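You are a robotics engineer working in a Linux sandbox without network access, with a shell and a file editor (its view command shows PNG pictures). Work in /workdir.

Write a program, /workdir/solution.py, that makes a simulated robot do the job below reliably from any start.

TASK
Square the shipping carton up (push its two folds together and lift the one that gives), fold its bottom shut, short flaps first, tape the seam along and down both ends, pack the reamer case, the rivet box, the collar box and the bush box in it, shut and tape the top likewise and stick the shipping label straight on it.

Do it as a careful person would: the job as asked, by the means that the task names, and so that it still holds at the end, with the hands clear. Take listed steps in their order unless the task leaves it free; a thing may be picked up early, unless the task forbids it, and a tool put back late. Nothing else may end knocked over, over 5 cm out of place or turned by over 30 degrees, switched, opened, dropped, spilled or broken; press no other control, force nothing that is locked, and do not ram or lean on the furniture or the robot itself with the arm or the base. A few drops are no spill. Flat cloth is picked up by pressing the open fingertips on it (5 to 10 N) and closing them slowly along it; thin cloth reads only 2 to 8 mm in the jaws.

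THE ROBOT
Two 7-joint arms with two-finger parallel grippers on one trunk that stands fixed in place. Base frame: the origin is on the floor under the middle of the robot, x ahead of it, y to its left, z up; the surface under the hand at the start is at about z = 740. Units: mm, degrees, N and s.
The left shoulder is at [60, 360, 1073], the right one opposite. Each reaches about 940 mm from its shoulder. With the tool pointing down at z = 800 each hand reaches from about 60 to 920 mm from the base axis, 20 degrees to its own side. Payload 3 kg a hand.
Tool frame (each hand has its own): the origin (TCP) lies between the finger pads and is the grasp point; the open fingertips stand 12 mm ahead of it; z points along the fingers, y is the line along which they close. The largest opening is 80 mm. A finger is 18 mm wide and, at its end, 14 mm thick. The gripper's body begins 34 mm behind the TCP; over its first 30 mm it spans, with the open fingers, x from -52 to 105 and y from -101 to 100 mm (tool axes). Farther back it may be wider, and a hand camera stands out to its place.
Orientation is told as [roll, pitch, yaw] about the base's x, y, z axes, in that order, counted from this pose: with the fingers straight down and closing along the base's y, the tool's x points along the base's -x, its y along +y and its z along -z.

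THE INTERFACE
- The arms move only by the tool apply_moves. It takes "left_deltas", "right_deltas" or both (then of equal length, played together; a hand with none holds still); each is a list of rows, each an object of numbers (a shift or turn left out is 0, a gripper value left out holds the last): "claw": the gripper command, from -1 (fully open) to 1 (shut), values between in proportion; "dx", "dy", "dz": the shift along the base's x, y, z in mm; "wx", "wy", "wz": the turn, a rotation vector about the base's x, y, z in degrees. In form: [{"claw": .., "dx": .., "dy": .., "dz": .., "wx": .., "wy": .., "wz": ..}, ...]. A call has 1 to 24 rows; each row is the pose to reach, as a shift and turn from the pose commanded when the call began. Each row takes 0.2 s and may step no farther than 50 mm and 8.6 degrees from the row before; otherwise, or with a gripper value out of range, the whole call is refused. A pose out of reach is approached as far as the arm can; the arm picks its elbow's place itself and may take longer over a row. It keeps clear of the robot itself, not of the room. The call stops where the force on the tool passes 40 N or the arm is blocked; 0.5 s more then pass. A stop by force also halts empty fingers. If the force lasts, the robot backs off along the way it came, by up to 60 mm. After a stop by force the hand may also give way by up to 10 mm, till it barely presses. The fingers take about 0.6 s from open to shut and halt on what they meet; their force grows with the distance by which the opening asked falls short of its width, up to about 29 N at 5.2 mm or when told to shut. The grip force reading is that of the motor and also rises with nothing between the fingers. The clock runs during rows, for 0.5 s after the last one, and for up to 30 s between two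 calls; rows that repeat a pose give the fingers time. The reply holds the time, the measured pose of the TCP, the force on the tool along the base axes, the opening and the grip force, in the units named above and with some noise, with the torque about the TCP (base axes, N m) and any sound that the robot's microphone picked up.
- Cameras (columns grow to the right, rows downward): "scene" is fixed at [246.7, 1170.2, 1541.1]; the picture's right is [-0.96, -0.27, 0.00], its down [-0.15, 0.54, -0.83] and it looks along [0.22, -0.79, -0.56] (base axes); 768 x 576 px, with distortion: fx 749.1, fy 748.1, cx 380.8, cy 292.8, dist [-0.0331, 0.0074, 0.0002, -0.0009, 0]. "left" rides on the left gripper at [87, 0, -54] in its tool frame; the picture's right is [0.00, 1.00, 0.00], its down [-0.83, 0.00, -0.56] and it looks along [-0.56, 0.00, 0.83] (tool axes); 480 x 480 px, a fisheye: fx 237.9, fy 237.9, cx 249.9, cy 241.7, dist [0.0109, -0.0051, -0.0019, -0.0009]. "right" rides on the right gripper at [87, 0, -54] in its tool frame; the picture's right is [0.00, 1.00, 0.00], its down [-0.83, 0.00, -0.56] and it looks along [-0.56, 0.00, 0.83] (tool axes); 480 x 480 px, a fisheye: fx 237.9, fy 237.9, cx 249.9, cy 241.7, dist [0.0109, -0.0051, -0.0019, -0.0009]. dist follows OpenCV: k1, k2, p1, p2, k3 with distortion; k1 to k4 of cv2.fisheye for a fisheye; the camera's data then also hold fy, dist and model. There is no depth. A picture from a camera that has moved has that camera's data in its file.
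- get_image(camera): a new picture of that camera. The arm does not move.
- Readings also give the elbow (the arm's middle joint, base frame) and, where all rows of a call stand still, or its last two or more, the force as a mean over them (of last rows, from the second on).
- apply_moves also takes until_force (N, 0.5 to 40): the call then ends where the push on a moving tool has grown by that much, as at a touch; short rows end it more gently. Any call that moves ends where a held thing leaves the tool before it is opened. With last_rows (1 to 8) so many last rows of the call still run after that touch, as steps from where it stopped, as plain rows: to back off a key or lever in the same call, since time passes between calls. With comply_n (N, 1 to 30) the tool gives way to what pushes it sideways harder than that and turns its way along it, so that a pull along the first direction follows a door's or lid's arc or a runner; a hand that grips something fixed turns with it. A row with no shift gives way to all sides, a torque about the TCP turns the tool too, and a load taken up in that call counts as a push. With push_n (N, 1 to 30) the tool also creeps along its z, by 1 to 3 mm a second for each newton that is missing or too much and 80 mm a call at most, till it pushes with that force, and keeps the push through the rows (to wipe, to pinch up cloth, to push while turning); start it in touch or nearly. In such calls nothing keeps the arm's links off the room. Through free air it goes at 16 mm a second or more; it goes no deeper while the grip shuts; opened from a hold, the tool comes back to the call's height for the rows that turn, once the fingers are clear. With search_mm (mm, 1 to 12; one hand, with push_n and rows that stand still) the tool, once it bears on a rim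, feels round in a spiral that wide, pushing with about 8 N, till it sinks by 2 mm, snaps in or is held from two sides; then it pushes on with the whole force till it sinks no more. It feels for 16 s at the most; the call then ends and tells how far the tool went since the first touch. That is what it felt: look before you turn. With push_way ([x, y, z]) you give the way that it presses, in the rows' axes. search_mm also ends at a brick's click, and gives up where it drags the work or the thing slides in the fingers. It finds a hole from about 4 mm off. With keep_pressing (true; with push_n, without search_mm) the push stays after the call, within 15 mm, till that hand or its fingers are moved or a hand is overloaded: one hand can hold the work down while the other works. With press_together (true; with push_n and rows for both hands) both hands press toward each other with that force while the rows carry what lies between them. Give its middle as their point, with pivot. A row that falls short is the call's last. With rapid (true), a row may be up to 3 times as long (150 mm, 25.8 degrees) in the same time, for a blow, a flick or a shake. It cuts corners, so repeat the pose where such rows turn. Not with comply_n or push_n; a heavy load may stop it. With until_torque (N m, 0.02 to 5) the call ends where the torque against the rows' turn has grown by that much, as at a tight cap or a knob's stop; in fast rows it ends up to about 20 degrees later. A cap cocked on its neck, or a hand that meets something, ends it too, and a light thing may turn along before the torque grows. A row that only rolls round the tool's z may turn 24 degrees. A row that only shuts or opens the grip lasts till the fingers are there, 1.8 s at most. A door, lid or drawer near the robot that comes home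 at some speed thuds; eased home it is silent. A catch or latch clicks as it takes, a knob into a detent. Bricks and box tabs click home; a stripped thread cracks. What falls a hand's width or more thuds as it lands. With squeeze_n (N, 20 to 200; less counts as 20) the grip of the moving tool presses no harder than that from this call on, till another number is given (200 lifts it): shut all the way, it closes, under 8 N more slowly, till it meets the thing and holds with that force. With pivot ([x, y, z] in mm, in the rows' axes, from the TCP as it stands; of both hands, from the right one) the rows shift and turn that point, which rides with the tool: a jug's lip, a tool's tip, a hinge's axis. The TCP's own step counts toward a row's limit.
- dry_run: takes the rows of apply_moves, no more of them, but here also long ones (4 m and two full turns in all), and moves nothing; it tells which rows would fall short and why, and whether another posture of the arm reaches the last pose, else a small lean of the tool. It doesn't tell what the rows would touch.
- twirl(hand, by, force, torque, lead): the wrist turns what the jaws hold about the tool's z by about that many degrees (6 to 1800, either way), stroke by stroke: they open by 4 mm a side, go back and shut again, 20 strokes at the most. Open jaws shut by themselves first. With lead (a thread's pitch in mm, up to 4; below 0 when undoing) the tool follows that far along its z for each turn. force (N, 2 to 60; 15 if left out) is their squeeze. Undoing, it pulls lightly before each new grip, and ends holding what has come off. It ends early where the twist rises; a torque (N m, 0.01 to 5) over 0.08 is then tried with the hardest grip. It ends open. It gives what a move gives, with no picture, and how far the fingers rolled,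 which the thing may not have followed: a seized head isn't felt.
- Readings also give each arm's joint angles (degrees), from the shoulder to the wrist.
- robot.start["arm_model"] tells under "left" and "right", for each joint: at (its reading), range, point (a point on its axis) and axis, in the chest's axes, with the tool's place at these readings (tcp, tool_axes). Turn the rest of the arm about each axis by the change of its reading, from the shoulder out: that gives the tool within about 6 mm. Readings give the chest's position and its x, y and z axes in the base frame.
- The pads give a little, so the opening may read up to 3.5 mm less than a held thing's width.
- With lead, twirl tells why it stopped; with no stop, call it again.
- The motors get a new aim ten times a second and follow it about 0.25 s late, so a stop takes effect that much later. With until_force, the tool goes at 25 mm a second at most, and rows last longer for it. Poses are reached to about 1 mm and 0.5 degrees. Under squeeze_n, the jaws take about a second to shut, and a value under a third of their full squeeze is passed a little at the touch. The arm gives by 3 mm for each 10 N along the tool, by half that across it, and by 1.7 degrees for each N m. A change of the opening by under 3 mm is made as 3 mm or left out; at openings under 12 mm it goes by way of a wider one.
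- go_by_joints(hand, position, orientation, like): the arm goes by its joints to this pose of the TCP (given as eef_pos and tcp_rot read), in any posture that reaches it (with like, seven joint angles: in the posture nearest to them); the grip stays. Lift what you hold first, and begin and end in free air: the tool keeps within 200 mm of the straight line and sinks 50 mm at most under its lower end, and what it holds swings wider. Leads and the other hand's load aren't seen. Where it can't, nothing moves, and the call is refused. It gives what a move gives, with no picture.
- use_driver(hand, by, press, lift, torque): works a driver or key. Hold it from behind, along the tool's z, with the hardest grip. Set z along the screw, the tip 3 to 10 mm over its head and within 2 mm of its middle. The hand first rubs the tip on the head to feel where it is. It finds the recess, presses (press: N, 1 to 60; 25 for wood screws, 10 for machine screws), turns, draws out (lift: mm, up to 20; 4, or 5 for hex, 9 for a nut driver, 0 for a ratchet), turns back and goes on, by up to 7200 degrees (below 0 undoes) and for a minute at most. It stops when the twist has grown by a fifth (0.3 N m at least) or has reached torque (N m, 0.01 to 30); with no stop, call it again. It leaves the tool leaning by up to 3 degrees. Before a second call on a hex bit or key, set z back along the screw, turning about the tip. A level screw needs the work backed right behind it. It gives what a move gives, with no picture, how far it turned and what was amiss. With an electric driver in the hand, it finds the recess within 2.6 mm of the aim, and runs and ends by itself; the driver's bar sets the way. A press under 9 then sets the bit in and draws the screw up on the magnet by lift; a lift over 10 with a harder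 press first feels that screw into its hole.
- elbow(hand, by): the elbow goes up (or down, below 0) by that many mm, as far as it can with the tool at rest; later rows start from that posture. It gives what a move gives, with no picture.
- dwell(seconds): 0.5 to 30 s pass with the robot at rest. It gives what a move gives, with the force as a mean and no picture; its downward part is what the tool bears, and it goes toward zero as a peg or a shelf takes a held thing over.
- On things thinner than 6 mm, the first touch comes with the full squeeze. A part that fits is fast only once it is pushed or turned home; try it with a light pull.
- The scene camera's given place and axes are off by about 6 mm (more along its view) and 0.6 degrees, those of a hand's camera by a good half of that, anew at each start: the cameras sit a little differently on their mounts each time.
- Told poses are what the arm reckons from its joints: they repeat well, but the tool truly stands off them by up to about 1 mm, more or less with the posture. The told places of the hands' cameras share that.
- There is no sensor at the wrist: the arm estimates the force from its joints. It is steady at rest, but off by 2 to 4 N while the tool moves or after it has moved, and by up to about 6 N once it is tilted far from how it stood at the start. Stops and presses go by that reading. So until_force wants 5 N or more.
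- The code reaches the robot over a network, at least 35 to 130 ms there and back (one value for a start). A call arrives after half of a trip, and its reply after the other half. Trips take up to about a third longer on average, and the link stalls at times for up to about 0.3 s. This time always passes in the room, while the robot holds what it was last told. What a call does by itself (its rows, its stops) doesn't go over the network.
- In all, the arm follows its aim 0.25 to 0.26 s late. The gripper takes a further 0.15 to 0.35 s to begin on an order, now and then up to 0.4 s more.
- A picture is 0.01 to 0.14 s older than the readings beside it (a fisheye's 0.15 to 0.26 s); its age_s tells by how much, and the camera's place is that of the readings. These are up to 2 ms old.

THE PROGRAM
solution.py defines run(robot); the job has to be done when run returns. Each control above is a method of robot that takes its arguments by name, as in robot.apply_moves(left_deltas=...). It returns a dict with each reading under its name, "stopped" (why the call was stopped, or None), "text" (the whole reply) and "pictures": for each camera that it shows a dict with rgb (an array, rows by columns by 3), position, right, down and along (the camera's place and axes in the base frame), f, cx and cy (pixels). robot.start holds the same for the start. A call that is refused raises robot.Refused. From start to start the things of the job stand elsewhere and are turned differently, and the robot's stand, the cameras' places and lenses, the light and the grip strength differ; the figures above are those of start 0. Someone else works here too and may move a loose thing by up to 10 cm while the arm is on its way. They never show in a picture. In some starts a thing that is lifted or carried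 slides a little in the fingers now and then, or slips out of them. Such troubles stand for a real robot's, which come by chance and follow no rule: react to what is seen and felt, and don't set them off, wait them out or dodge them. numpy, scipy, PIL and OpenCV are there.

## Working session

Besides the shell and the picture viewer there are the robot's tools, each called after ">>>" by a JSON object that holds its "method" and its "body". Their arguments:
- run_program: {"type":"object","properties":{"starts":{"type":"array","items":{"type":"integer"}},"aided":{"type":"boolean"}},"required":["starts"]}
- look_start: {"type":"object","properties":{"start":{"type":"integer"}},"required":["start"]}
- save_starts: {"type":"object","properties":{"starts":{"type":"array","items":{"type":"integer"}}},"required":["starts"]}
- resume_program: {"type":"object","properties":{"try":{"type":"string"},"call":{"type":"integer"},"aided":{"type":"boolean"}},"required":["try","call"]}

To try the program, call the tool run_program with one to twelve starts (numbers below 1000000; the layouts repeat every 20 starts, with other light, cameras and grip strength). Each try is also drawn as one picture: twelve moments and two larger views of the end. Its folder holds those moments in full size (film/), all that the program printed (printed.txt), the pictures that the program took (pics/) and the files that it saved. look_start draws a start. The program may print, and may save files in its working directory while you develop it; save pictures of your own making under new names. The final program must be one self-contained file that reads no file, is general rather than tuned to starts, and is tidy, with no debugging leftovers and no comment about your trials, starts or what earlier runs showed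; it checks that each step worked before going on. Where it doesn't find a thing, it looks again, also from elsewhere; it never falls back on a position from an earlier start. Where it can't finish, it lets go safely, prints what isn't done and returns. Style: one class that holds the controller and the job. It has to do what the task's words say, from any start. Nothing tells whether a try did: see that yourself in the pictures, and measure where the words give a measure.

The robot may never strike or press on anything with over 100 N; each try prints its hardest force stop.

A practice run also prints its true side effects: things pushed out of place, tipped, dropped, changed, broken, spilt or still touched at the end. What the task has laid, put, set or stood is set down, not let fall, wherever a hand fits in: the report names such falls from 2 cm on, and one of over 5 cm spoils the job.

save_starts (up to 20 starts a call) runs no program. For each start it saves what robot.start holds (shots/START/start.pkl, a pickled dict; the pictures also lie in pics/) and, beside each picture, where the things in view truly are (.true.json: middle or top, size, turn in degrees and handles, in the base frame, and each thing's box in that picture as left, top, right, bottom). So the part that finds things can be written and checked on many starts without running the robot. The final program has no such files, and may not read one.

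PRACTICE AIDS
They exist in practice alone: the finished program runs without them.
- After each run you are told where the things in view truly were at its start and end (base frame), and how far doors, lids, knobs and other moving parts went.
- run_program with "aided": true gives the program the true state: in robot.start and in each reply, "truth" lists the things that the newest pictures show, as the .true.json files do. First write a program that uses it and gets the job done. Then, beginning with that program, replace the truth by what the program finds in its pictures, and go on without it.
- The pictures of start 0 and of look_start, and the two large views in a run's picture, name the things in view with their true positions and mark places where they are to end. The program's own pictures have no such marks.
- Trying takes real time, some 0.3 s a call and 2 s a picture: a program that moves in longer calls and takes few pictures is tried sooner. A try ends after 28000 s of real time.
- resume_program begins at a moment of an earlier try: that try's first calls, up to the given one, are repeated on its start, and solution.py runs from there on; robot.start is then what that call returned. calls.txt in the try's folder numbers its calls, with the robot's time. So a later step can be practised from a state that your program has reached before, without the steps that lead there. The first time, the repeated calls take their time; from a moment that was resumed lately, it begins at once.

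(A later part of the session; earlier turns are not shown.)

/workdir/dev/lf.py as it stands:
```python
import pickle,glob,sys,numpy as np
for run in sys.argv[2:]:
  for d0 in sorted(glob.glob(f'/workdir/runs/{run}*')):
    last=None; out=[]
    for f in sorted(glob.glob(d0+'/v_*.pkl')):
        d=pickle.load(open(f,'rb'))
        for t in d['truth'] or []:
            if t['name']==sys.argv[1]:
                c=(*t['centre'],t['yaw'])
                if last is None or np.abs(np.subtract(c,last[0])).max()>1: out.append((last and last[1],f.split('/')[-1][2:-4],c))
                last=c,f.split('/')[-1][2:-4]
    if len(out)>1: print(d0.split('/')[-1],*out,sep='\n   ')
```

>>> {"method": "run_program", "body": {"starts": [221,230,237,238,220,222,223,224,225,226], "aided": true}}

```text
start 221: the program ran to its end; ended at 1018 s after 491 calls; force stops 0; side effects: none; picture: runs/096_start221/film.png
truly, at the start (base frame, mm): shipping carton middle [405.0, 57.0, 742.0], turned -107.0 degrees; reamer case middle [430.0, 303.0, 752.0], turned 146.0 degrees; shipping carton inside top [362.0, 70.0, 818.0], turned -107.0 degrees; rivet box middle [280.0, 281.0, 758.0], turned -52.0 degrees; collar box middle [592.0, 346.0, 758.0], turned 5.0 degrees; bush box middle [379.0, 450.0, 757.0], turned -23.0 degrees; shipping label middle [756.0, -206.0, 815.0], turned -83.0 degrees; shipping carton front top flap middle [490.0, 31.0, 742.0], turned to 0.0 degrees (shut 90.0, open 0.0); shipping carton back top flap middle [446.0, -113.0, 751.0], turned to 0.0 degrees (shut 90.0, open 0.0); shipping carton left top flap middle [495.0, 61.0, 748.0], turned to 0.0 degrees (shut 90.0, open 0.0); red tape gun middle [515.0, -232.0, 769.0], turned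 7.0 degrees; shipping carton left wall middle [413.0, 85.0, 748.0], turned to 2.0 degrees (shut 90.0, open 0.0); shipping carton back wall middle [361.0, -87.0, 751.0], turned to 178.0 degrees (shut 90.0, open 0.0); leaflet middle [771.0, 102.0, 873.0], turned -97.0 degrees; shipping carton left bottom flap middle [332.0, 110.0, 748.0], turned to 0.0 degrees (shut 90.0, open 0.0); shipping carton front bottom flap middle [320.0, 82.0, 742.0], turned to 0.0 degrees (shut 90.0, open 0.0)
truly, at the end (base frame, mm): shipping carton middle [477.0, 232.0, 792.0], turned 8.0 degrees; shipping label middle [484.0, 192.0, 845.0], turned -81.0 degrees; red tape gun middle [511.0, -234.0, 769.0], turned 8.0 degrees; shipping carton front top flap middle [482.0, 194.0, 843.0], turned to 90.2 degrees (shut 90.0, open 0.0); shipping carton back top flap middle [498.0, 119.0, 843.0], turned to 89.9 degrees (shut 90.0, open 0.0); shipping carton back wall middle [503.0, 81.0, 792.0], turned to 92.3 degrees (shut 90.0, open 0.0); shipping carton left top flap middle [421.0, 149.0, 839.0], turned to 89.9 degrees (shut 90.0, open 0.0); shipping carton right top flap middle [558.0, 164.0, 839.0], turned to 89.9 degrees (shut 90.0, open 0.0); red tray middle [547.0, 750.0, 757.0], turned -90.0 degrees; label feeder middle [781.0, -202.0, 777.0], turned -83.0 degrees; green tray middle [342.0, 753.0, 757.0], turned -90.0 degrees; shipping carton left wall middle [384.0, 142.0, 792.0], turned to 87.7 degrees (shut 90.0, open 0.0); shipping carton right wall middle [596.0, 171.0, 792.0], turned to 87.7 degrees (shut 90.0, open 0.0); shipping carton front bottom flap middle [482.0, 194.0, 742.0], turned to 90.0 degrees (shut 90.0, open 0.0)
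truly, parts that move: shipping carton front top flap turns from 90 (shut) to 0 (open) degrees: 0 at the start, -89.2 to 90.3 on the way, 90.2 at the end; shipping carton back top flap turns from 90 (shut) to 0 (open) degrees: 0 at the start, -89.6 to 90.3 on the way, 89.9 at the end; shipping carton left top flap turns from 90 (shut) to 0 (open) degrees: 0 at the start, -1.4 to 100.6 on the way, 89.9 at the end; shipping carton left wall turns from 90 (shut) to 0 (open) degrees: 2 at the start, 2 to 134.6 on the way, 87.7 at the end; shipping carton back wall turns from 90 (shut) to 0 (open) degrees: 178 at the start, 45.4 to 178 on the way, 92.3 at the end; shipping carton left bottom flap turns from 90 (shut) to 0 (open) degrees: 0 at the start, 0 to 102.3 on the way, 89.7 at the end; shipping carton front bottom flap turns from 90 (shut) to 0 (open) degrees: 0 at the start, -90.2 to 90.3 on the way, 90 at the end; shipping carton back bottom flap turns from 90 (shut) to 0 (open) degrees: 0 at the start, -89.1 to 90.3 on the way, 90 at the end
Trouble: stopped in row 11 (left hand): the held thing left the tool
Trouble: stopped in row 24 (left hand): the held thing left the tool
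Trouble: the fingers did not close on the bush box
The carton is packed, taped and labelled.

start 230: the program ran to its end; ended at 811 s after 379 calls; force stops 0; side effects: none; picture: runs/096_start230/film.png
truly, at the start (base frame, mm): reamer case middle [553.0, 458.0, 752.0], turned -26.0 degrees; shipping carton inside top [517.0, 10.0, 818.0], turned -138.0 degrees; rivet box middle [421.0, 272.0, 758.0], turned 112.0 degrees; collar box middle [565.0, 241.0, 758.0], turned 65.0 degrees; bush box middle [425.0, 373.0, 757.0], turned 178.0 degrees; shipping label middle [730.0, -305.0, 815.0], turned -105.0 degrees; shipping carton back top flap middle [496.0, -190.0, 751.0], turned to 0.0 degrees (shut 90.0, open 0.0); shipping carton back wall middle [436.0, -124.0, 751.0], turned to 178.0 degrees (shut 90.0, open 0.0); shipping carton front top flap middle [607.0, -90.0, 742.0], turned to 0.0 degrees (shut 90.0, open 0.0); shipping carton left top flap middle [627.0, -66.0, 748.0], turned to 0.0 degrees (shut 90.0, open 0.0); shipping carton left wall middle [570.0, -3.0, 748.0], turned to 2.0 degrees (shut 90.0, open 0.0); red tape gun middle [505.0, -390.0, 769.0], turned 1.0 degrees; shipping carton back bottom flap middle [376.0, -58.0, 751.0], turned to 0.0 degrees (shut 90.0, open 0.0); shipping carton right bottom flap middle [357.0, -81.0, 744.0], turned to -0.0 degrees (shut 90.0, open 0.0); shipping carton front bottom flap middle [488.0, 42.0, 742.0], turned to 0.0 degrees (shut 90.0, open 0.0); shipping carton left bottom flap middle [513.0, 60.0, 748.0], turned to 0.0 degrees (shut 90.0, open 0.0)
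truly, at the end (base frame, mm): shipping carton middle [560.0, 137.0, 792.0], turned -2.0 degrees; shipping label middle [562.0, 96.0, 845.0], turned -91.0 degrees; red tape gun middle [504.0, -388.0, 769.0], turned 1.0 degrees; shipping carton front top flap middle [559.0, 99.0, 843.0], turned to 90.0 degrees (shut 90.0, open 0.0); shipping carton back top flap middle [562.0, 21.0, 843.0], turned to 89.8 degrees (shut 90.0, open 0.0); shipping carton back wall middle [561.0, -17.0, 792.0], turned to 92.0 degrees (shut 90.0, open 0.0); label feeder middle [755.0, -311.0, 777.0], turned -105.0 degrees; shipping carton left top flap middle [492.0, 63.0, 839.0], turned to 89.7 degrees (shut 90.0, open 0.0); shipping carton left wall middle [454.0, 63.0, 792.0], turned to 88.0 degrees (shut 90.0, open 0.0); shipping carton right top flap middle [629.0, 57.0, 839.0], turned to 89.7 degrees (shut 90.0, open 0.0)
truly, parts that move: shipping carton back top flap turns from 90 (shut) to 0 (open) degrees: 0 at the start, -88.8 to 90.2 on the way, 89.8 at the end; shipping carton back wall turns from 90 (shut) to 0 (open) degrees: 178 at the start, 45.2 to 178 on the way, 92 at the end; shipping carton front top flap turns from 90 (shut) to 0 (open) degrees: 0 at the start, -89.5 to 90.2 on the way, 90 at the end; shipping carton left top flap turns from 90 (shut) to 0 (open) degrees: 0 at the start, 0 to 100.8 on the way, 89.7 at the end; shipping carton left wall turns from 90 (shut) to 0 (open) degrees: 2 at the start, 2 to 134.8 on the way, 88 at the end; shipping carton back bottom flap turns from 90 (shut) to 0 (open) degrees: 0 at the start, -89.8 to 90.1 on the way, 90 at the end; shipping carton right bottom flap turns from 90 (shut) to 0 (open) degrees: -0 at the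 start, -0 to 103.1 on the way, 89.7 at the end; shipping carton front bottom flap turns from 90 (shut) to 0 (open) degrees: 0 at the start, -90.4 to 90.2 on the way, 90 at the end
The carton is packed, taped and labelled.

start 237: the program ran to its end; ended at 1277 s after 655 calls; force stops 0; side effects: none; picture: runs/096_start237/film.png
truly, at the start (base frame, mm): shipping carton middle [488.0, -132.0, 742.0], turned -110.0 degrees; reamer case middle [564.0, 84.0, 752.0], turned -72.0 degrees; shipping carton inside top [446.0, -117.0, 818.0], turned -110.0 degrees; rivet box middle [341.0, 49.0, 758.0], turned 167.0 degrees; collar box middle [389.0, 264.0, 758.0], turned -48.0 degrees; bush box middle [541.0, 223.0, 757.0], turned 17.0 degrees; shipping label middle [672.0, -452.0, 815.0], turned -80.0 degrees; shipping carton back wall middle [438.0, -273.0, 751.0], turned to 178.0 degrees (shut 90.0, open 0.0); shipping carton back top flap middle [522.0, -303.0, 751.0], turned to 0.0 degrees (shut 90.0, open 0.0); shipping carton back bottom flap middle [355.0, -243.0, 751.0], turned to 0.0 degrees (shut 90.0, open 0.0); shipping carton front top flap middle [572.0, -162.0, 742.0], turned to 0.0 degrees (shut 90.0, open 0.0); red tape gun middle [392.0, -500.0, 769.0], turned 7.0 degrees; shipping carton left wall middle [499.0, -103.0, 748.0], turned to 2.0 degrees (shut 90.0, open 0.0); shipping carton left top flap middle [579.0, -132.0, 748.0], turned to 0.0 degrees (shut 90.0, open 0.0); shipping carton front bottom flap middle [405.0, -102.0, 742.0], turned to 0.0 degrees (shut 90.0, open 0.0); shipping carton left bottom flap middle [418.0, -75.0, 748.0], turned to 0.0 degrees (shut 90.0, open 0.0)
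truly, at the end (base frame, mm): shipping carton middle [473.0, 147.0, 792.0], turned 0.0 degrees; shipping label middle [475.0, 104.0, 845.0], turned -89.0 degrees; red tray middle [547.0, 550.0, 757.0], turned -90.0 degrees; green tray middle [342.0, 553.0, 757.0], turned -90.0 degrees; shipping carton front top flap middle [473.0, 109.0, 843.0], turned to 90.1 degrees (shut 90.0, open 0.0); shipping carton back top flap middle [479.0, 31.0, 843.0], turned to 89.7 degrees (shut 90.0, open 0.0); red tape gun middle [387.0, -501.0, 769.0], turned 8.0 degrees; shipping carton back wall middle [479.0, -7.0, 792.0], turned to 92.4 degrees (shut 90.0, open 0.0); label feeder middle [698.0, -448.0, 777.0], turned -80.0 degrees; shipping carton right top flap middle [545.0, 68.0, 839.0], turned to 89.7 degrees (shut 90.0, open 0.0); shipping carton left top flap middle [407.0, 72.0, 839.0], turned to 89.7 degrees (shut 90.0, open 0.0); leaflet middle [739.0, -42.0, 873.0], turned -92.0 degrees; shipping carton right wall middle [583.0, 69.0, 792.0], turned to 87.6 degrees (shut 90.0, open 0.0); shipping carton left wall middle [369.0, 70.0, 792.0], turned to 87.6 degrees (shut 90.0, open 0.0)
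truly, parts that move: shipping carton back wall turns from 90 (shut) to 0 (open) degrees: 178 at the start, 45.3 to 178 on the way, 92.4 at the end; shipping carton back top flap turns from 90 (shut) to 0 (open) degrees: 0 at the start, -90.4 to 90.1 on the way, 89.7 at the end; shipping carton back bottom flap turns from 90 (shut) to 0 (open) degrees: 0 at the start, -91.4 to 90.3 on the way, 90 at the end; shipping carton front top flap turns from 90 (shut) to 0 (open) degrees: 0 at the start, -88.9 to 90.2 on the way, 90.1 at the end; shipping carton left wall turns from 90 (shut) to 0 (open) degrees: 2 at the start, 2 to 134.7 on the way, 87.6 at the end; shipping carton left top flap turns from 90 (shut) to 0 (open) degrees: 0 at the start, -0.3 to 100.3 on the way, 89.7 at the end; shipping carton front bottom flap turns from 90 (shut) to 0 (open) degrees: 0 at the start, -89.8 to 90.3 on the way, 90 at the end; shipping carton left bottom flap turns from 90 (shut) to 0 (open) degrees: 0 at the start, 0 to 103.8 on the way, 89.7 at the end
Trouble: stopped in row 3 (left hand): the held thing left the tool
Trouble: stopped in row 5 (right hand): the held thing left the tool
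Trouble: stopped in row 3 (left hand): the held thing left the tool
Trouble: a pose is out of reach
Trouble: the label cannot be found
Trouble: the label cannot be found
Trouble: the label cannot be found
Trouble: the label cannot be found
Trouble: the label cannot be found
Not done: stick the label on

start 238: the program ran to its end; ended at 830 s after 387 calls; force stops 0; side effects: none; picture: runs/096_start238/film.png
truly, at the start (base frame, mm): shipping carton middle [414.0, -50.0, 742.0], turned -104.0 degrees; reamer case middle [625.0, -40.0, 752.0], turned -93.0 degrees; shipping carton inside top [371.0, -39.0, 818.0], turned -104.0 degrees; rivet box middle [544.0, 151.0, 758.0], turned -99.0 degrees; collar box middle [365.0, 202.0, 758.0], turned 81.0 degrees; bush box middle [469.0, 248.0, 757.0], turned -94.0 degrees; shipping label middle [646.0, -398.0, 815.0], turned -59.0 degrees; label feeder middle [669.0, -385.0, 777.0], turned -59.0 degrees; shipping carton back top flap middle [464.0, -217.0, 751.0], turned to 0.0 degrees (shut 90.0, open 0.0); leaflet middle [791.0, -69.0, 873.0], turned -89.0 degrees; shipping carton front top flap middle [500.0, -71.0, 742.0], turned to 0.0 degrees (shut 90.0, open 0.0); shipping carton left top flap middle [504.0, -41.0, 748.0], turned to 0.0 degrees (shut 90.0, open 0.0); shipping carton back wall middle [378.0, -195.0, 751.0], turned to 178.0 degrees (shut 90.0, open 0.0); red tape gun middle [391.0, -455.0, 769.0], turned -4.0 degrees; shipping carton left wall middle [421.0, -20.0, 748.0], turned to 2.0 degrees (shut 90.0, open 0.0); shipping carton back bottom flap middle [292.0, -174.0, 751.0], turned to 0.0 degrees (shut 90.0, open 0.0)
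truly, at the end (base frame, mm): shipping carton middle [531.0, 111.0, 792.0], turned -1.0 degrees; shipping label middle [533.0, 72.0, 845.0], turned -91.0 degrees; red tape gun middle [389.0, -455.0, 769.0], turned -3.0 degrees; label feeder middle [669.0, -385.0, 777.0], turned -59.0 degrees; shipping carton front top flap middle [530.0, 73.0, 843.0], turned to 90.0 degrees (shut 90.0, open 0.0); shipping carton back top flap middle [534.0, -4.0, 843.0], turned to 89.7 degrees (shut 90.0, open 0.0); shipping carton back wall middle [534.0, -42.0, 792.0], turned to 92.4 degrees (shut 90.0, open 0.0); red tray middle [547.0, 600.0, 757.0], turned -90.0 degrees; shipping carton left top flap middle [464.0, 37.0, 839.0], turned to 89.7 degrees (shut 90.0, open 0.0); shipping carton right top flap middle [601.0, 31.0, 839.0], turned to 89.7 degrees (shut 90.0, open 0.0); shipping carton left wall middle [425.0, 37.0, 792.0], turned to 87.6 degrees (shut 90.0, open 0.0)
truly, parts that move: shipping carton back top flap turns from 90 (shut) to 0 (open) degrees: 0 at the start, -89.2 to 90.1 on the way, 89.7 at the end; shipping carton front top flap turns from 90 (shut) to 0 (open) degrees: 0 at the start, -89.4 to 90.1 on the way, 90 at the end; shipping carton left top flap turns from 90 (shut) to 0 (open) degrees: 0 at the start, -0.4 to 100.9 on the way, 89.7 at the end; shipping carton back wall turns from 90 (shut) to 0 (open) degrees: 178 at the start, 45 to 178 on the way, 92.4 at the end; shipping carton left wall turns from 90 (shut) to 0 (open) degrees: 2 at the start, 2 to 135 on the way, 87.6 at the end; shipping carton back bottom flap turns from 90 (shut) to 0 (open) degrees: 0 at the start, -90.2 to 90.3 on the way, 90 at the end; shipping carton left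 bottom flap turns from 90 (shut) to 0 (open) degrees: 0 at the start, 0 to 102 on the way, 89.7 at the end; shipping carton front bottom flap turns from 90 (shut) to 0 (open) degrees: 0 at the start, -90.5 to 90.3 on the way, 90 at the end
The carton is packed, taped and labelled.

start 220: the program ran to its end; ended at 810 s after 384 calls; force stops 0; side effects: none; picture: runs/096_start220/film.png
truly, at the start (base frame, mm): shipping carton middle [502.0, 198.0, 742.0], turned -80.0 degrees; reamer case middle [762.0, 32.0, 752.0], turned -178.0 degrees; shipping carton inside top [459.0, 190.0, 818.0], turned -80.0 degrees; rivet box middle [483.0, 490.0, 758.0], turned 35.0 degrees; collar box middle [728.0, 250.0, 758.0], turned 88.0 degrees; bush box middle [656.0, 422.0, 757.0], turned 131.0 degrees; shipping label middle [786.0, -208.0, 815.0], turned -75.0 degrees; shipping carton left wall middle [497.0, 227.0, 748.0], turned to 2.0 degrees (shut 90.0, open 0.0); shipping carton left top flap middle [581.0, 242.0, 748.0], turned to 0.0 degrees (shut 90.0, open 0.0); shipping carton left bottom flap middle [413.0, 212.0, 748.0], turned to 0.0 degrees (shut 90.0, open 0.0); shipping carton front top flap middle [590.0, 214.0, 742.0], turned to 0.0 degrees (shut 90.0, open 0.0); shipping carton front bottom flap middle [415.0, 182.0, 742.0], turned to 0.0 degrees (shut 90.0, open 0.0); red tape gun middle [553.0, -261.0, 769.0], turned 18.0 degrees; shipping carton back wall middle [529.0, 50.0, 751.0], turned to 178.0 degrees (shut 90.0, open 0.0); shipping carton back top flap middle [617.0, 66.0, 751.0], turned to 0.0 degrees (shut 90.0, open 0.0); shipping carton back bottom flap middle [442.0, 34.0, 751.0], turned to 0.0 degrees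 (shut 90.0, open 0.0)
truly, at the end (base frame, mm): shipping carton middle [513.0, 225.0, 792.0], turned 6.0 degrees; shipping label middle [517.0, 184.0, 845.0], turned -84.0 degrees; red tape gun middle [550.0, -261.0, 769.0], turned 19.0 degrees; shipping carton front top flap middle [517.0, 187.0, 843.0], turned to 90.2 degrees (shut 90.0, open 0.0); shipping carton back top flap middle [531.0, 111.0, 843.0], turned to 89.9 degrees (shut 90.0, open 0.0); shipping carton back wall middle [535.0, 73.0, 792.0], turned to 92.3 degrees (shut 90.0, open 0.0); shipping carton left top flap middle [455.0, 143.0, 839.0], turned to 89.9 degrees (shut 90.0, open 0.0); green tray middle [492.0, 753.0, 757.0], turned -90.0 degrees; shipping carton right top flap middle [592.0, 154.0, 839.0], turned to 89.9 degrees (shut 90.0, open 0.0); shipping carton left wall middle [418.0, 138.0, 792.0], turned to 87.7 degrees (shut 90.0, open 0.0); label feeder middle [811.0, -202.0, 777.0], turned -75.0 degrees; shipping carton right wall middle [630.0, 160.0, 792.0], turned to 87.7 degrees (shut 90.0, open 0.0)
truly, parts that move: shipping carton left wall turns from 90 (shut) to 0 (open) degrees: 2 at the start, 2 to 134.7 on the way, 87.7 at the end; shipping carton left top flap turns from 90 (shut) to 0 (open) degrees: 0 at the start, -0.8 to 101 on the way, 89.9 at the end; shipping carton left bottom flap turns from 90 (shut) to 0 (open) degrees: 0 at the start, 0 to 101.2 on the way, 89.7 at the end; shipping carton front top flap turns from 90 (shut) to 0 (open) degrees: 0 at the start, -88.2 to 90.3 on the way, 90.2 at the end; shipping carton front bottom flap turns from 90 (shut) to 0 (open) degrees: 0 at the start, -90.4 to 90.3 on the way, 90 at the end; shipping carton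 back wall turns from 90 (shut) to 0 (open) degrees: 178 at the start, 45.3 to 178 on the way, 92.3 at the end; shipping carton back top flap turns from 90 (shut) to 0 (open) degrees: 0 at the start, -88.2 to 90.3 on the way, 89.9 at the end; shipping carton back bottom flap turns from 90 (shut) to 0 (open) degrees: 0 at the start, -90 to 90.3 on the way, 90 at the end
The carton is packed, taped and labelled.

start 222: the program ran to its end; ended at 1007 s after 519 calls; force stops 0; side effects: none; picture: runs/096_start222/film.png
truly, at the start (base frame, mm): shipping carton middle [438.0, -53.0, 742.0], turned -66.0 degrees; reamer case middle [593.0, 319.0, 752.0], turned -127.0 degrees; shipping carton inside top [397.0, -71.0, 818.0], turned -66.0 degrees; rivet box middle [438.0, 159.0, 758.0], turned 101.0 degrees; collar box middle [526.0, 186.0, 758.0], turned -107.0 degrees; bush box middle [456.0, 360.0, 757.0], turned -80.0 degrees; shipping label middle [730.0, -368.0, 815.0], turned -97.0 degrees; shipping carton back top flap middle [580.0, -153.0, 751.0], turned to 0.0 degrees (shut 90.0, open 0.0); shipping carton back wall middle [499.0, -190.0, 751.0], turned to 178.0 degrees (shut 90.0, open 0.0); shipping carton back bottom flap middle [418.0, -226.0, 751.0], turned to 0.0 degrees (shut 90.0, open 0.0); shipping carton front top flap middle [519.0, -16.0, 742.0], turned to 0.0 degrees (shut 90.0, open 0.0); shipping carton left top flap middle [503.0, 9.0, 748.0], turned to 0.0 degrees (shut 90.0, open 0.0); shipping carton left wall middle [425.0, -25.0, 748.0], turned to 2.0 degrees (shut 90.0, open 0.0); shipping carton front bottom flap middle [357.0, -89.0, 742.0], turned to 0.0 degrees (shut 90.0, open 0.0); shipping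 carton left bottom flap middle [348.0, -60.0, 748.0], turned to 0.0 degrees (shut 90.0, open 0.0); red tape gun middle [511.0, -447.0, 769.0], turned 14.0 degrees
truly, at the end (base frame, mm): shipping carton middle [560.0, 91.0, 792.0], turned -1.0 degrees; shipping label middle [730.0, -368.0, 815.0], turned -97.0 degrees; red tape gun middle [331.0, -359.0, 769.0], turned -13.0 degrees; shipping carton front top flap middle [560.0, 52.0, 843.0], turned to 90.3 degrees (shut 90.0, open 0.0); shipping carton back top flap middle [566.0, -25.0, 843.0], turned to 90.2 degrees (shut 90.0, open 0.0); shipping carton back wall middle [565.0, -63.0, 792.0], turned to 92.5 degrees (shut 90.0, open 0.0); label feeder middle [756.0, -371.0, 777.0], turned -97.0 degrees; shipping carton left top flap middle [494.0, 16.0, 839.0], turned to 90.0 degrees (shut 90.0, open 0.0); green tray middle [442.0, 603.0, 757.0], turned -90.0 degrees; shipping carton left wall middle [456.0, 14.0, 792.0], turned to 87.5 degrees (shut 90.0, open 0.0); shipping carton right top flap middle [632.0, 12.0, 839.0], turned to 90.0 degrees (shut 90.0, open 0.0); red tray middle [647.0, 600.0, 757.0], turned -90.0 degrees
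truly, parts that move: shipping carton back top flap turns from 90 (shut) to 0 (open) degrees: 0 at the start, -89.2 to 90.3 on the way, 90.2 at the end; shipping carton back wall turns from 90 (shut) to 0 (open) degrees: 178 at the start, 45 to 178 on the way, 92.5 at the end; shipping carton back bottom flap turns from 90 (shut) to 0 (open) degrees: 0 at the start, -90 to 90.1 on the way, 90 at the end; shipping carton front top flap turns from 90 (shut) to 0 (open) degrees: 0 at the start, -88.9 to 90.3 on the way, 90.3 at the end; shipping carton left top flap turns from 90 (shut) to 0 (open) degrees: 0 at the start, -0.3 to 102 on the way, 90 at the end; shipping carton left wall turns from 90 (shut) to 0 (open) degrees: 2 at the start, 2 to 135 on the way, 87.5 at the end; shipping carton front bottom flap turns from 90 (shut) to 0 (open) degrees: 0 at the start, -90.1 to 90.2 on the way, 90 at the end; shipping carton left bottom flap turns from 90 (shut) to 0 (open) degrees: 0 at the start, 0 to 100.7 on the way, 89.7 at the end
Trouble: the fingers did not close on the bush box
Trouble: stopped in row 1 (right hand): the held thing left the tool
Trouble: stopped in row 5 (right hand): the held thing left the tool
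Trouble: the fingers missed the tape gun
Trouble: there is no room to get at the tape gun
Trouble: there is no room to get at the tape gun
Trouble: there is no room to get at the tape gun
Trouble: there is no room to get at the tape gun
Not done: tape the top; stick the label on

start 223: the program ran to its end; ended at 911 s after 436 calls; force stops 0; side effects: none; picture: runs/096_start223/film.png
truly, at the start (base frame, mm): shipping carton middle [402.0, 20.0, 742.0], turned -90.0 degrees; reamer case middle [592.0, 120.0, 752.0], turned 67.0 degrees; shipping carton inside top [357.0, 20.0, 818.0], turned -90.0 degrees; rivet box middle [389.0, 286.0, 758.0], turned -100.0 degrees; collar box middle [243.0, 345.0, 758.0], turned -82.0 degrees; bush box middle [592.0, 274.0, 757.0], turned 96.0 degrees; shipping label middle [627.0, -335.0, 815.0], turned -90.0 degrees; shipping carton back top flap middle [491.0, -130.0, 751.0], turned to 0.0 degrees (shut 90.0, open 0.0); shipping carton right top flap middle [487.0, -160.0, 744.0], turned to -0.0 degrees (shut 90.0, open 0.0); shipping carton back wall middle [402.0, -130.0, 751.0], turned to 178.0 degrees (shut 90.0, open 0.0); shipping carton front top flap middle [491.0, 20.0, 742.0], turned to 0.0 degrees (shut 90.0, open 0.0); shipping carton left top flap middle [487.0, 50.0, 748.0], turned to 0.0 degrees (shut 90.0, open 0.0); shipping carton right wall middle [402.0, -160.0, 744.0], turned to 2.0 degrees (shut 90.0, open 0.0); shipping carton left wall middle [402.0, 50.0, 748.0], turned to 2.0 degrees (shut 90.0, open 0.0); leaflet middle [781.0, 15.0, 873.0], turned -90.0 degrees; shipping carton back bottom flap middle [313.0, -130.0, 751.0], turned to 0.0 degrees (shut 90.0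, open 0.0)
truly, at the end (base frame, mm): shipping carton middle [523.0, 127.0, 792.0], turned -1.0 degrees; shipping label middle [525.0, 88.0, 845.0], turned -91.0 degrees; red tape gun middle [410.0, -423.0, 769.0], turned 1.0 degrees; label feeder middle [653.0, -335.0, 777.0], turned -90.0 degrees; shipping carton front top flap middle [522.0, 89.0, 843.0], turned to 90.1 degrees (shut 90.0, open 0.0); shipping carton back top flap middle [525.0, 12.0, 843.0], turned to 89.8 degrees (shut 90.0, open 0.0); shipping carton back wall middle [525.0, -27.0, 792.0], turned to 92.1 degrees (shut 90.0, open 0.0); shipping carton left top flap middle [455.0, 53.0, 839.0], turned to 89.8 degrees (shut 90.0, open 0.0); red tray middle [547.0, 650.0, 757.0], turned -90.0 degrees; shipping carton right top flap middle [592.0, 48.0, 839.0], turned to 89.8 degrees (shut 90.0, open 0.0); green tray middle [342.0, 653.0, 757.0], turned -90.0 degrees; shipping carton left wall middle [417.0, 52.0, 792.0], turned to 87.9 degrees (shut 90.0, open 0.0); shipping carton back bottom flap middle [525.0, 12.0, 742.0], turned to 90.0 degrees (shut 90.0, open 0.0)
truly, parts that move: shipping carton back top flap turns from 90 (shut) to 0 (open) degrees: 0 at the start, -88.9 to 90.1 on the way, 89.8 at the end; shipping carton right top flap turns from 90 (shut) to 0 (open) degrees: -0 at the start, -1.4 to 98.8 on the way, 89.8 at the end; shipping carton back wall turns from 90 (shut) to 0 (open) degrees: 178 at the start, 45.3 to 178 on the way, 92.1 at the end; shipping carton front top flap turns from 90 (shut) to 0 (open) degrees: 0 at the start, -89.2 to 90.2 on the way, 90.1 at the end; shipping carton left top flap turns from 90 (shut) to 0 (open) degrees: 0 at the start,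 0 to 100.7 on the way, 89.8 at the end; shipping carton right wall turns from 90 (shut) to 0 (open) degrees: 2 at the start, 2 to 134.7 on the way, 87.9 at the end; shipping carton left wall turns from 90 (shut) to 0 (open) degrees: 2 at the start, 2 to 134.7 on the way, 87.9 at the end; shipping carton back bottom flap turns from 90 (shut) to 0 (open) degrees: 0 at the start, -89.7 to 90.3 on the way, 90 at the end
Trouble: stopped in row 5 (right hand): the held thing left the tool
The carton is packed, taped and labelled.

start 224: the program ran to its end; ended at 893 s after 431 calls; force stops 0; side effects: none; picture: runs/096_start224/film.png
truly, at the start (base frame, mm): shipping carton middle [429.0, -42.0, 742.0], turned -76.0 degrees; reamer case middle [604.0, 289.0, 752.0], turned -170.0 degrees; shipping carton inside top [386.0, -53.0, 818.0], turned -76.0 degrees; rivet box middle [383.0, 137.0, 758.0], turned 111.0 degrees; collar box middle [507.0, 164.0, 758.0], turned -145.0 degrees; bush box middle [408.0, 261.0, 757.0], turned 104.0 degrees; shipping label middle [696.0, -331.0, 815.0], turned -95.0 degrees; label feeder middle [721.0, -333.0, 777.0], turned -95.0 degrees; shipping carton right top flap middle [556.0, -196.0, 744.0], turned to -0.0 degrees (shut 90.0, open 0.0); shipping carton back top flap middle [552.0, -165.0, 751.0], turned to 0.0 degrees (shut 90.0, open 0.0); shipping carton right wall middle [474.0, -217.0, 744.0], turned to 2.0 degrees (shut 90.0, open 0.0); shipping carton back wall middle [466.0, -187.0, 751.0], turned to 178.0 degrees (shut 90.0, open 0.0); leaflet middle [799.0, -10.0, 873.0], turned -91.0 degrees; red tray middle [647.0, 600.0, 757.0], turned -90.0 degrees; shipping carton right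 bottom flap middle [392.0, -238.0, 744.0], turned to -0.0 degrees (shut 90.0, open 0.0); shipping carton back bottom flap middle [380.0, -209.0, 751.0], turned to 0.0 degrees (shut 90.0, open 0.0)
truly, at the end (base frame, mm): shipping carton middle [540.0, 124.0, 792.0], turned -2.0 degrees; shipping label middle [542.0, 87.0, 845.0], turned -91.0 degrees; shipping carton front top flap middle [539.0, 86.0, 843.0], turned to 90.1 degrees (shut 90.0, open 0.0); shipping carton back top flap middle [542.0, 9.0, 843.0], turned to 89.8 degrees (shut 90.0, open 0.0); label feeder middle [721.0, -333.0, 777.0], turned -95.0 degrees; red tape gun middle [515.0, -523.0, 769.0], turned -7.0 degrees; shipping carton back wall middle [541.0, -29.0, 792.0], turned to 92.4 degrees (shut 90.0, open 0.0); green tray middle [442.0, 603.0, 757.0], turned -90.0 degrees; shipping carton left top flap middle [472.0, 51.0, 839.0], turned to 89.7 degrees (shut 90.0, open 0.0); red tray middle [647.0, 600.0, 757.0], turned -90.0 degrees; shipping carton right top flap middle [609.0, 44.0, 839.0], turned to 89.7 degrees (shut 90.0, open 0.0); shipping carton left wall middle [434.0, 51.0, 792.0], turned to 87.6 degrees (shut 90.0, open 0.0)
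truly, parts that move: shipping carton right top flap turns from 90 (shut) to 0 (open) degrees: -0 at the start, -0 to 97 on the way, 89.7 at the end; shipping carton back top flap turns from 90 (shut) to 0 (open) degrees: 0 at the start, -88.4 to 90.2 on the way, 89.8 at the end; shipping carton right wall turns from 90 (shut) to 0 (open) degrees: 2 at the start, 2 to 135 on the way, 87.6 at the end; shipping carton back wall turns from 90 (shut) to 0 (open) degrees: 178 at the start, 45 to 178 on the way, 92.4 at the end; shipping carton right bottom flap turns from 90 (shut) to 0 (open) degrees: -0 at the start, -0 to 101.9 on the way, 89.7 at the end; shipping carton back bottom flap turns from 90 (shut) to 0 (open) degrees: 0 at the start, -89.7 to 90.3 on the way, 90 at the end; shipping carton front top flap turns from 90 (shut) to 0 (open) degrees: 0 at the start, -88.8 to 90.2 on the way, 90.1 at the end; shipping carton left top flap turns from 90 (shut) to 0 (open) degrees: 0 at the start, -0.8 to 101 on the way, 89.7 at the end
Trouble: stopped in row 6 (left hand): the held thing left the tool
The carton is packed, taped and labelled.

start 225: the program ran to its end; ended at 882 s after 411 calls; force stops 0; side effects: none; picture: runs/096_start225/film.png
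truly, at the start (base frame, mm): shipping carton middle [549.0, -183.0, 742.0], turned -81.0 degrees; reamer case middle [434.0, 62.0, 752.0], turned 56.0 degrees; shipping carton inside top [505.0, -189.0, 818.0], turned -81.0 degrees; rivet box middle [572.0, -14.0, 758.0], turned 167.0 degrees; collar box middle [620.0, 143.0, 758.0], turned 136.0 degrees; bush box middle [455.0, 328.0, 757.0], turned 78.0 degrees; shipping label middle [818.0, -415.0, 815.0], turned -89.0 degrees; red tape gun middle [576.0, -500.0, 769.0], turned -15.0 degrees; shipping carton back wall middle [572.0, -331.0, 751.0], turned to 178.0 degrees (shut 90.0, open 0.0); shipping carton back bottom flap middle [484.0, -344.0, 751.0], turned to 0.0 degrees (shut 90.0, open 0.0); shipping carton back top flap middle [660.0, -317.0, 751.0], turned to 0.0 degrees (shut 90.0, open 0.0); shipping carton left wall middle [545.0, -153.0, 748.0], turned to 2.0 degrees (shut 90.0, open 0.0); shipping carton left bottom flap middle [461.0, -166.0, 748.0], turned to 0.0 degrees (shut 90.0, open 0.0); shipping carton left top flap middle [629.0, -140.0, 748.0], turned to 0.0 degrees (shut 90.0, open 0.0); shipping carton front bottom flap middle [462.0, -196.0, 742.0], turned to 0.0 degrees (shut 90.0, open 0.0); label feeder middle [844.0, -415.0, 777.0], turned -89.0 degrees
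truly, at the end (base frame, mm): shipping carton middle [563.0, 79.0, 792.0], turned -2.0 degrees; shipping label middle [565.0, 36.0, 845.0], turned -91.0 degrees; red tape gun middle [575.0, -497.0, 769.0], turned -14.0 degrees; green tray middle [492.0, 553.0, 757.0], turned -90.0 degrees; shipping carton front top flap middle [561.0, 41.0, 843.0], turned to 89.9 degrees (shut 90.0, open 0.0); shipping carton back top flap middle [565.0, -37.0, 843.0], turned to 89.5 degrees (shut 90.0, open 0.0); shipping carton back wall middle [563.0, -75.0, 792.0], turned to 92.5 degrees (shut 90.0, open 0.0); shipping carton left top flap middle [494.0, 6.0, 839.0], turned to 89.7 degrees (shut 90.0, open 0.0); shipping carton left wall middle [456.0, 6.0, 792.0], turned to 87.5 degrees (shut 90.0, open 0.0); shipping carton right top flap middle [631.0, -2.0, 839.0], turned to 89.7 degrees (shut 90.0, open 0.0); red tray middle [697.0, 550.0, 757.0], turned -90.0 degrees
truly, parts that move: shipping carton back wall turns from 90 (shut) to 0 (open) degrees: 178 at the start, 45.2 to 178 on the way, 92.5 at the end; shipping carton back bottom flap turns from 90 (shut) to 0 (open) degrees: 0 at the start, -90.3 to 90.1 on the way, 90 at the end; shipping carton back top flap turns from 90 (shut) to 0 (open) degrees: 0 at the start, -88.5 to 90.1 on the way, 89.5 at the end; shipping carton left wall turns from 90 (shut) to 0 (open) degrees: 2 at the start, 2 to 134.8 on the way, 87.5 at the end; shipping carton left bottom flap turns from 90 (shut) to 0 (open) degrees: 0 at the start, 0 to 102.2 on the way, 89.7 at the end; shipping carton left top flap turns from 90 (shut) to 0 (open) degrees: 0 at the start, 0 to 100.3 on the way, 89.7 at the end; shipping carton front bottom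 flap turns from 90 (shut) to 0 (open) degrees: 0 at the start, -89.7 to 90.2 on the way, 90 at the end; shipping carton front top flap turns from 90 (shut) to 0 (open) degrees: 0 at the start, -88.2 to 90.1 on the way, 89.9 at the end
The carton is packed, taped and labelled.

start 226: the program ran to its end; ended at 872 s after 420 calls; force stops 0; side effects: none; picture: runs/096_start226/film.png
truly, at the start (base frame, mm): shipping carton middle [427.0, -86.0, 742.0], turned -88.0 degrees; reamer case middle [657.0, 74.0, 752.0], turned 139.0 degrees; shipping carton inside top [382.0, -88.0, 818.0], turned -88.0 degrees; rivet box middle [408.0, 181.0, 758.0], turned 128.0 degrees; collar box middle [636.0, 186.0, 758.0], turned 132.0 degrees; bush box middle [507.0, 168.0, 757.0], turned -17.0 degrees; shipping label middle [677.0, -385.0, 815.0], turned -90.0 degrees; shipping carton back wall middle [432.0, -236.0, 751.0], turned to 178.0 degrees (shut 90.0, open 0.0); shipping carton back top flap middle [521.0, -233.0, 751.0], turned to 0.0 degrees (shut 90.0, open 0.0); shipping carton right wall middle [433.0, -266.0, 744.0], turned to 2.0 degrees (shut 90.0, open 0.0); shipping carton right top flap middle [518.0, -263.0, 744.0], turned to -0.0 degrees (shut 90.0, open 0.0); shipping carton back bottom flap middle [344.0, -239.0, 751.0], turned to 0.0 degrees (shut 90.0, open 0.0); shipping carton right bottom flap middle [349.0, -269.0, 744.0], turned to -0.0 degrees (shut 90.0, open 0.0); shipping carton front top flap middle [516.0, -83.0, 742.0], turned to 0.0 degrees (shut 90.0, open 0.0); shipping carton left wall middle [426.0, -56.0, 748.0], turned to 2.0 degrees (shut 90.0, open 0.0); shipping carton left top flap middle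 [511.0, -53.0, 748.0], turned to 0.0 degrees (shut 90.0, open 0.0)
truly, at the end (base frame, mm): shipping carton middle [559.0, 80.0, 792.0], turned -1.0 degrees; shipping label middle [560.0, 41.0, 845.0], turned -91.0 degrees; red tape gun middle [456.0, -474.0, 769.0], turned 1.0 degrees; label feeder middle [703.0, -385.0, 777.0], turned -90.0 degrees; shipping carton front top flap middle [558.0, 42.0, 843.0], turned to 90.2 degrees (shut 90.0, open 0.0); shipping carton back top flap middle [561.0, -36.0, 843.0], turned to 89.9 degrees (shut 90.0, open 0.0); shipping carton back wall middle [560.0, -74.0, 792.0], turned to 92.0 degrees (shut 90.0, open 0.0); shipping carton left top flap middle [491.0, 6.0, 839.0], turned to 89.9 degrees (shut 90.0, open 0.0); green tray middle [392.0, 603.0, 757.0], turned -90.0 degrees; red tray middle [597.0, 600.0, 757.0], turned -90.0 degrees; shipping carton left wall middle [453.0, 5.0, 792.0], turned to 88.0 degrees (shut 90.0, open 0.0); shipping carton right top flap middle [628.0, 0.0, 839.0], turned to 89.9 degrees (shut 90.0, open 0.0)
truly, parts that move: shipping carton back wall turns from 90 (shut) to 0 (open) degrees: 178 at the start, 45.1 to 178 on the way, 92 at the end; shipping carton back top flap turns from 90 (shut) to 0 (open) degrees: 0 at the start, -89.6 to 90.2 on the way, 89.9 at the end; shipping carton right wall turns from 90 (shut) to 0 (open) degrees: 2 at the start, 2 to 91.9 on the way, 88 at the end; shipping carton right top flap turns from 90 (shut) to 0 (open) degrees: -0 at the start, -0 to 96.9 on the way, 89.9 at the end; shipping carton back bottom flap turns from 90 (shut) to 0 (open) degrees: 0 at the start, -89.9 to 90.3 on the way, 90 at the end; shipping carton right bottom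 flap turns from 90 (shut) to 0 (open) degrees: -0 at the start, -0 to 103.1 on the way, 89.7 at the end; shipping carton front top flap turns from 90 (shut) to 0 (open) degrees: 0 at the start, -89.3 to 90.3 on the way, 90.2 at the end; shipping carton left wall turns from 90 (shut) to 0 (open) degrees: 2 at the start, 2 to 134.9 on the way, 88 at the end
Trouble: the fingers did not close on the bush box
The carton is packed, taped and labelled.
```

```bash
cd /workdir; f(){ sed 's/M\[[^]]*\]//' | cut -c1-${1:-190}; }; grep -n -B7 -A3 "MISHAP a pose" runs/096_start237/log.txt | f 260; echo; grep "STEP\|MISHAP\|SEEN red\|DROOP\|FEEL" runs/096_start222/log.txt | tail -42 | f; python3 dev/lf.py leaflet 096;  python3 dev/lf.py "label feeder" 096; grep "SEEN red" runs/096_start224/log.txt | f; grep -o "red tape gun[^;]*" runs/096_start224/log.txt | head -1
```

```text
479-#475 t=1001.4 pin L [514 106 860] [   0  -35 -134] F[1 2 8]  o20 Q[  18   23    2  122   37   58 -141] 
480-#476 t=1002.9 lay_label R [438 106 870] [-40   0  91] F[1 0 1]  o12 Q[ -91  -47  152   93  147  -33 -173] 
481-#477 t=1005.7 lay_label R [408 105 884] [-40   0  91] F[1 0 1]  o12 Q[ -84  -46  146   97  153  -33 -175] 
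482-#478 t=1006.9 lay_label R [387 103 913] [-40   0  91] F[1 0 0]  o12 Q[ -76  -44  136   99  164  -33 -185]  right hand out of reach, approached as far as the arm can: row 3 (row 3: joint 5, 6 at its end (1 is at the shoulder); short by 9.0 mm and 1.0 degree
483-#479 t=1007.8 lay_label R [381 102 920] [-40  -1  91] F[1 0 1]  o12 Q[ -74  -43  135  101  163  -33 -183]  right hand out of reach, approached as far as the arm can: row 1 (row 1: joint 5, 6 at its end (1 is at the shoulder); short by 13.0 mm and 1.0 degre
484-#480 t=1008.6 lay_label R [377 101 926] [-40  -1  92] F[ 1 -1  1]  o12 Q[ -72  -42  135  102  162  -33 -183]  right hand out of reach, approached as far as the arm can: row 1 (row 1: joint 5, 6 at its end (1 is at the shoulder); short by 19.0 mm and 2.0 de
485-#481 t=1009.4 lay_label R [374 101 930] [-40  -1  92] F[1 0 1]  o12 Q[ -72  -41  134  102  162  -33 -183]  right hand out of reach, approached as far as the arm can: row 1 (row 1: joint 5, 6 at its end (1 is at the shoulder); short by 29.0 mm and 2.0 degre
486:MISHAP a pose is out of reach 
487-#482 PIC scene Bt=89.8 Bw=92.4 LABEL [475.0, 104.0, 846.0] yaw -89.0 tilt 4 z [845.0, 848.0] carton [473.0, 147.0, 792.0] yaw 0.0 tilt 90 ftf=90.1 ltf=89.8 lw=87.6 rtf=89.8 rw=87.6
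488-#485 t=1010.9 let_go L [514 106 860] [   0  -35 -134] F[1 0 8]  o20 Q[  18   23    2  122   37   58 -141] R [374 101 930] [-40  -1  92] F[1 0 1] M[0.03, 0.18, 0.02] o12 Q[ -72  -41  134  102  162  -33 -183] 
489-#486 t=1013.0 let_go L [514 106 860] [   0  -35 -134] F[ 1  1 -1]  o40 Q[  18   23    2  122   37   58 -140] 

STEP swing_round #89
STEP spread #100
STEP fold #108
STEP tape #125
    SEEN red tape gun [ 420.5 -488.1  769. ] 14.9 fit ([0.63, 0.7], True) err [-4.5 -1.1] 0.9 tilt 0
    DROOP 0.5 true 0.1
    FEEL 4.3
    DROOP 0.6 true 0.8
    FEEL 1.8
STEP stow_gun #175
    SEEN red tape gun [ 416.2 -489.6  769. ] 15.3 fit ([0.71], True) err [-3.8 -1.6] 0.3 tilt 0
STEP lay_down #177
STEP set_upright #189
STEP spread #202
STEP ('bush box',) #211
MISHAP the fingers did not close on the bush box 
STEP ('collar box',) #253
STEP ('reamer case',) #271
STEP ('rivet box',) #286
STEP fold #304
STEP tape #322
    SEEN red tape gun [ 416.3 -490.8  769. ] 15.3 fit ([0.69], True) err [-3.7 -2.8] 0.3 tilt 0
    DROOP 0.6 true 0.6
    FEEL 4.4
    DROOP 0.5 true 0.7
    FEEL 0.6
MISHAP stopped in row 1 (right hand): the held thing left the tool 
STEP stow_gun #383
    SEEN red tape gun [ 738.2 -232.5  768.2] -131.7 fit ('SEARCH', [0.19, 1.26], [-0.01, -0.01, -1.0]) err [-8.8  1.5] 1.3 tilt 176
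    SEEN red tape gun [ 743.3 -238.2  761. ] -133.1 fit ([0.69], True) err [-3.7 -4.2] -0.1 tilt 176
MISHAP stopped in row 5 (right hand): the held thing left the tool 
    SEEN red tape gun [ 347.  -366.4  779.8] 83.8 fit ('SEARCH', [0.31, 0.97], [0.47, 0.56, -0.68]) err [112.  -11.4] 96.8 tilt 0
    SEEN red tape gun [ 347.  -366.4  779.8] 83.8 fit ([], False) err [112.  -11.4] 96.8 tilt 0
MISHAP the fingers missed the tape gun 
    SEEN red tape gun [ 232.7 -355.9  769. ] -12.5 fit ([0.7, 0.73], True) err [-2.3 -0.9] 0.5 tilt 0
MISHAP there is no room to get at the tape gun 
    SEEN red tape gun [ 232.7 -356.2  769. ] -12.3 fit ([0.73], True) err [-2.3 -1.2] 0.7 tilt 0
MISHAP there is no room to get at the tape gun 
    SEEN red tape gun [ 232.8 -356.4  769. ] -12.4 fit ([0.73], True) err [-2.2 -1.4] 0.6 tilt 0
MISHAP there is no room to get at the tape gun 
    SEEN red tape gun [ 232.6 -356.1  769. ] -12.4 fit ([0.73], True) err [-2.4 -1.1] 0.6 tilt 0
MISHAP there is no room to get at the tape gun 
096_start222
   (None, '005_look_over_left', (833.0, 62.0, 873.0, -86.0))
   ('322_find_carton_right', '367_mishap_left', (859.0, 66.0, 873.0, -79.0))
    SEEN red tape gun [ 419.1 -527.4  769. ] -7.7 fit ([0.53, 0.72], True) err [-2.9 -0.4] 0.3 tilt 0
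    SEEN red tape gun [ 416.6 -528.6  769. ] -7.0 fit ([0.72], True) err [-3.4 -0.6] 1.0 tilt 0
    SEEN red tape gun [ 417.1 -529.   769. ] -7.0 fit ([0.73], True) err [-2.9 -1. ] 1.0 tilt 0
    SEEN red tape gun [ 416.8 -528.6  769. ] -6.8 fit ([0.72], True) err [-3.2 -0.6] 0.2 tilt 0
red tape gun [ 419.1 -527.4  769. ] -7.7 fit ([0.53, 0.72], True) err [-2.9 -0.4] 0.3 tilt 0
```

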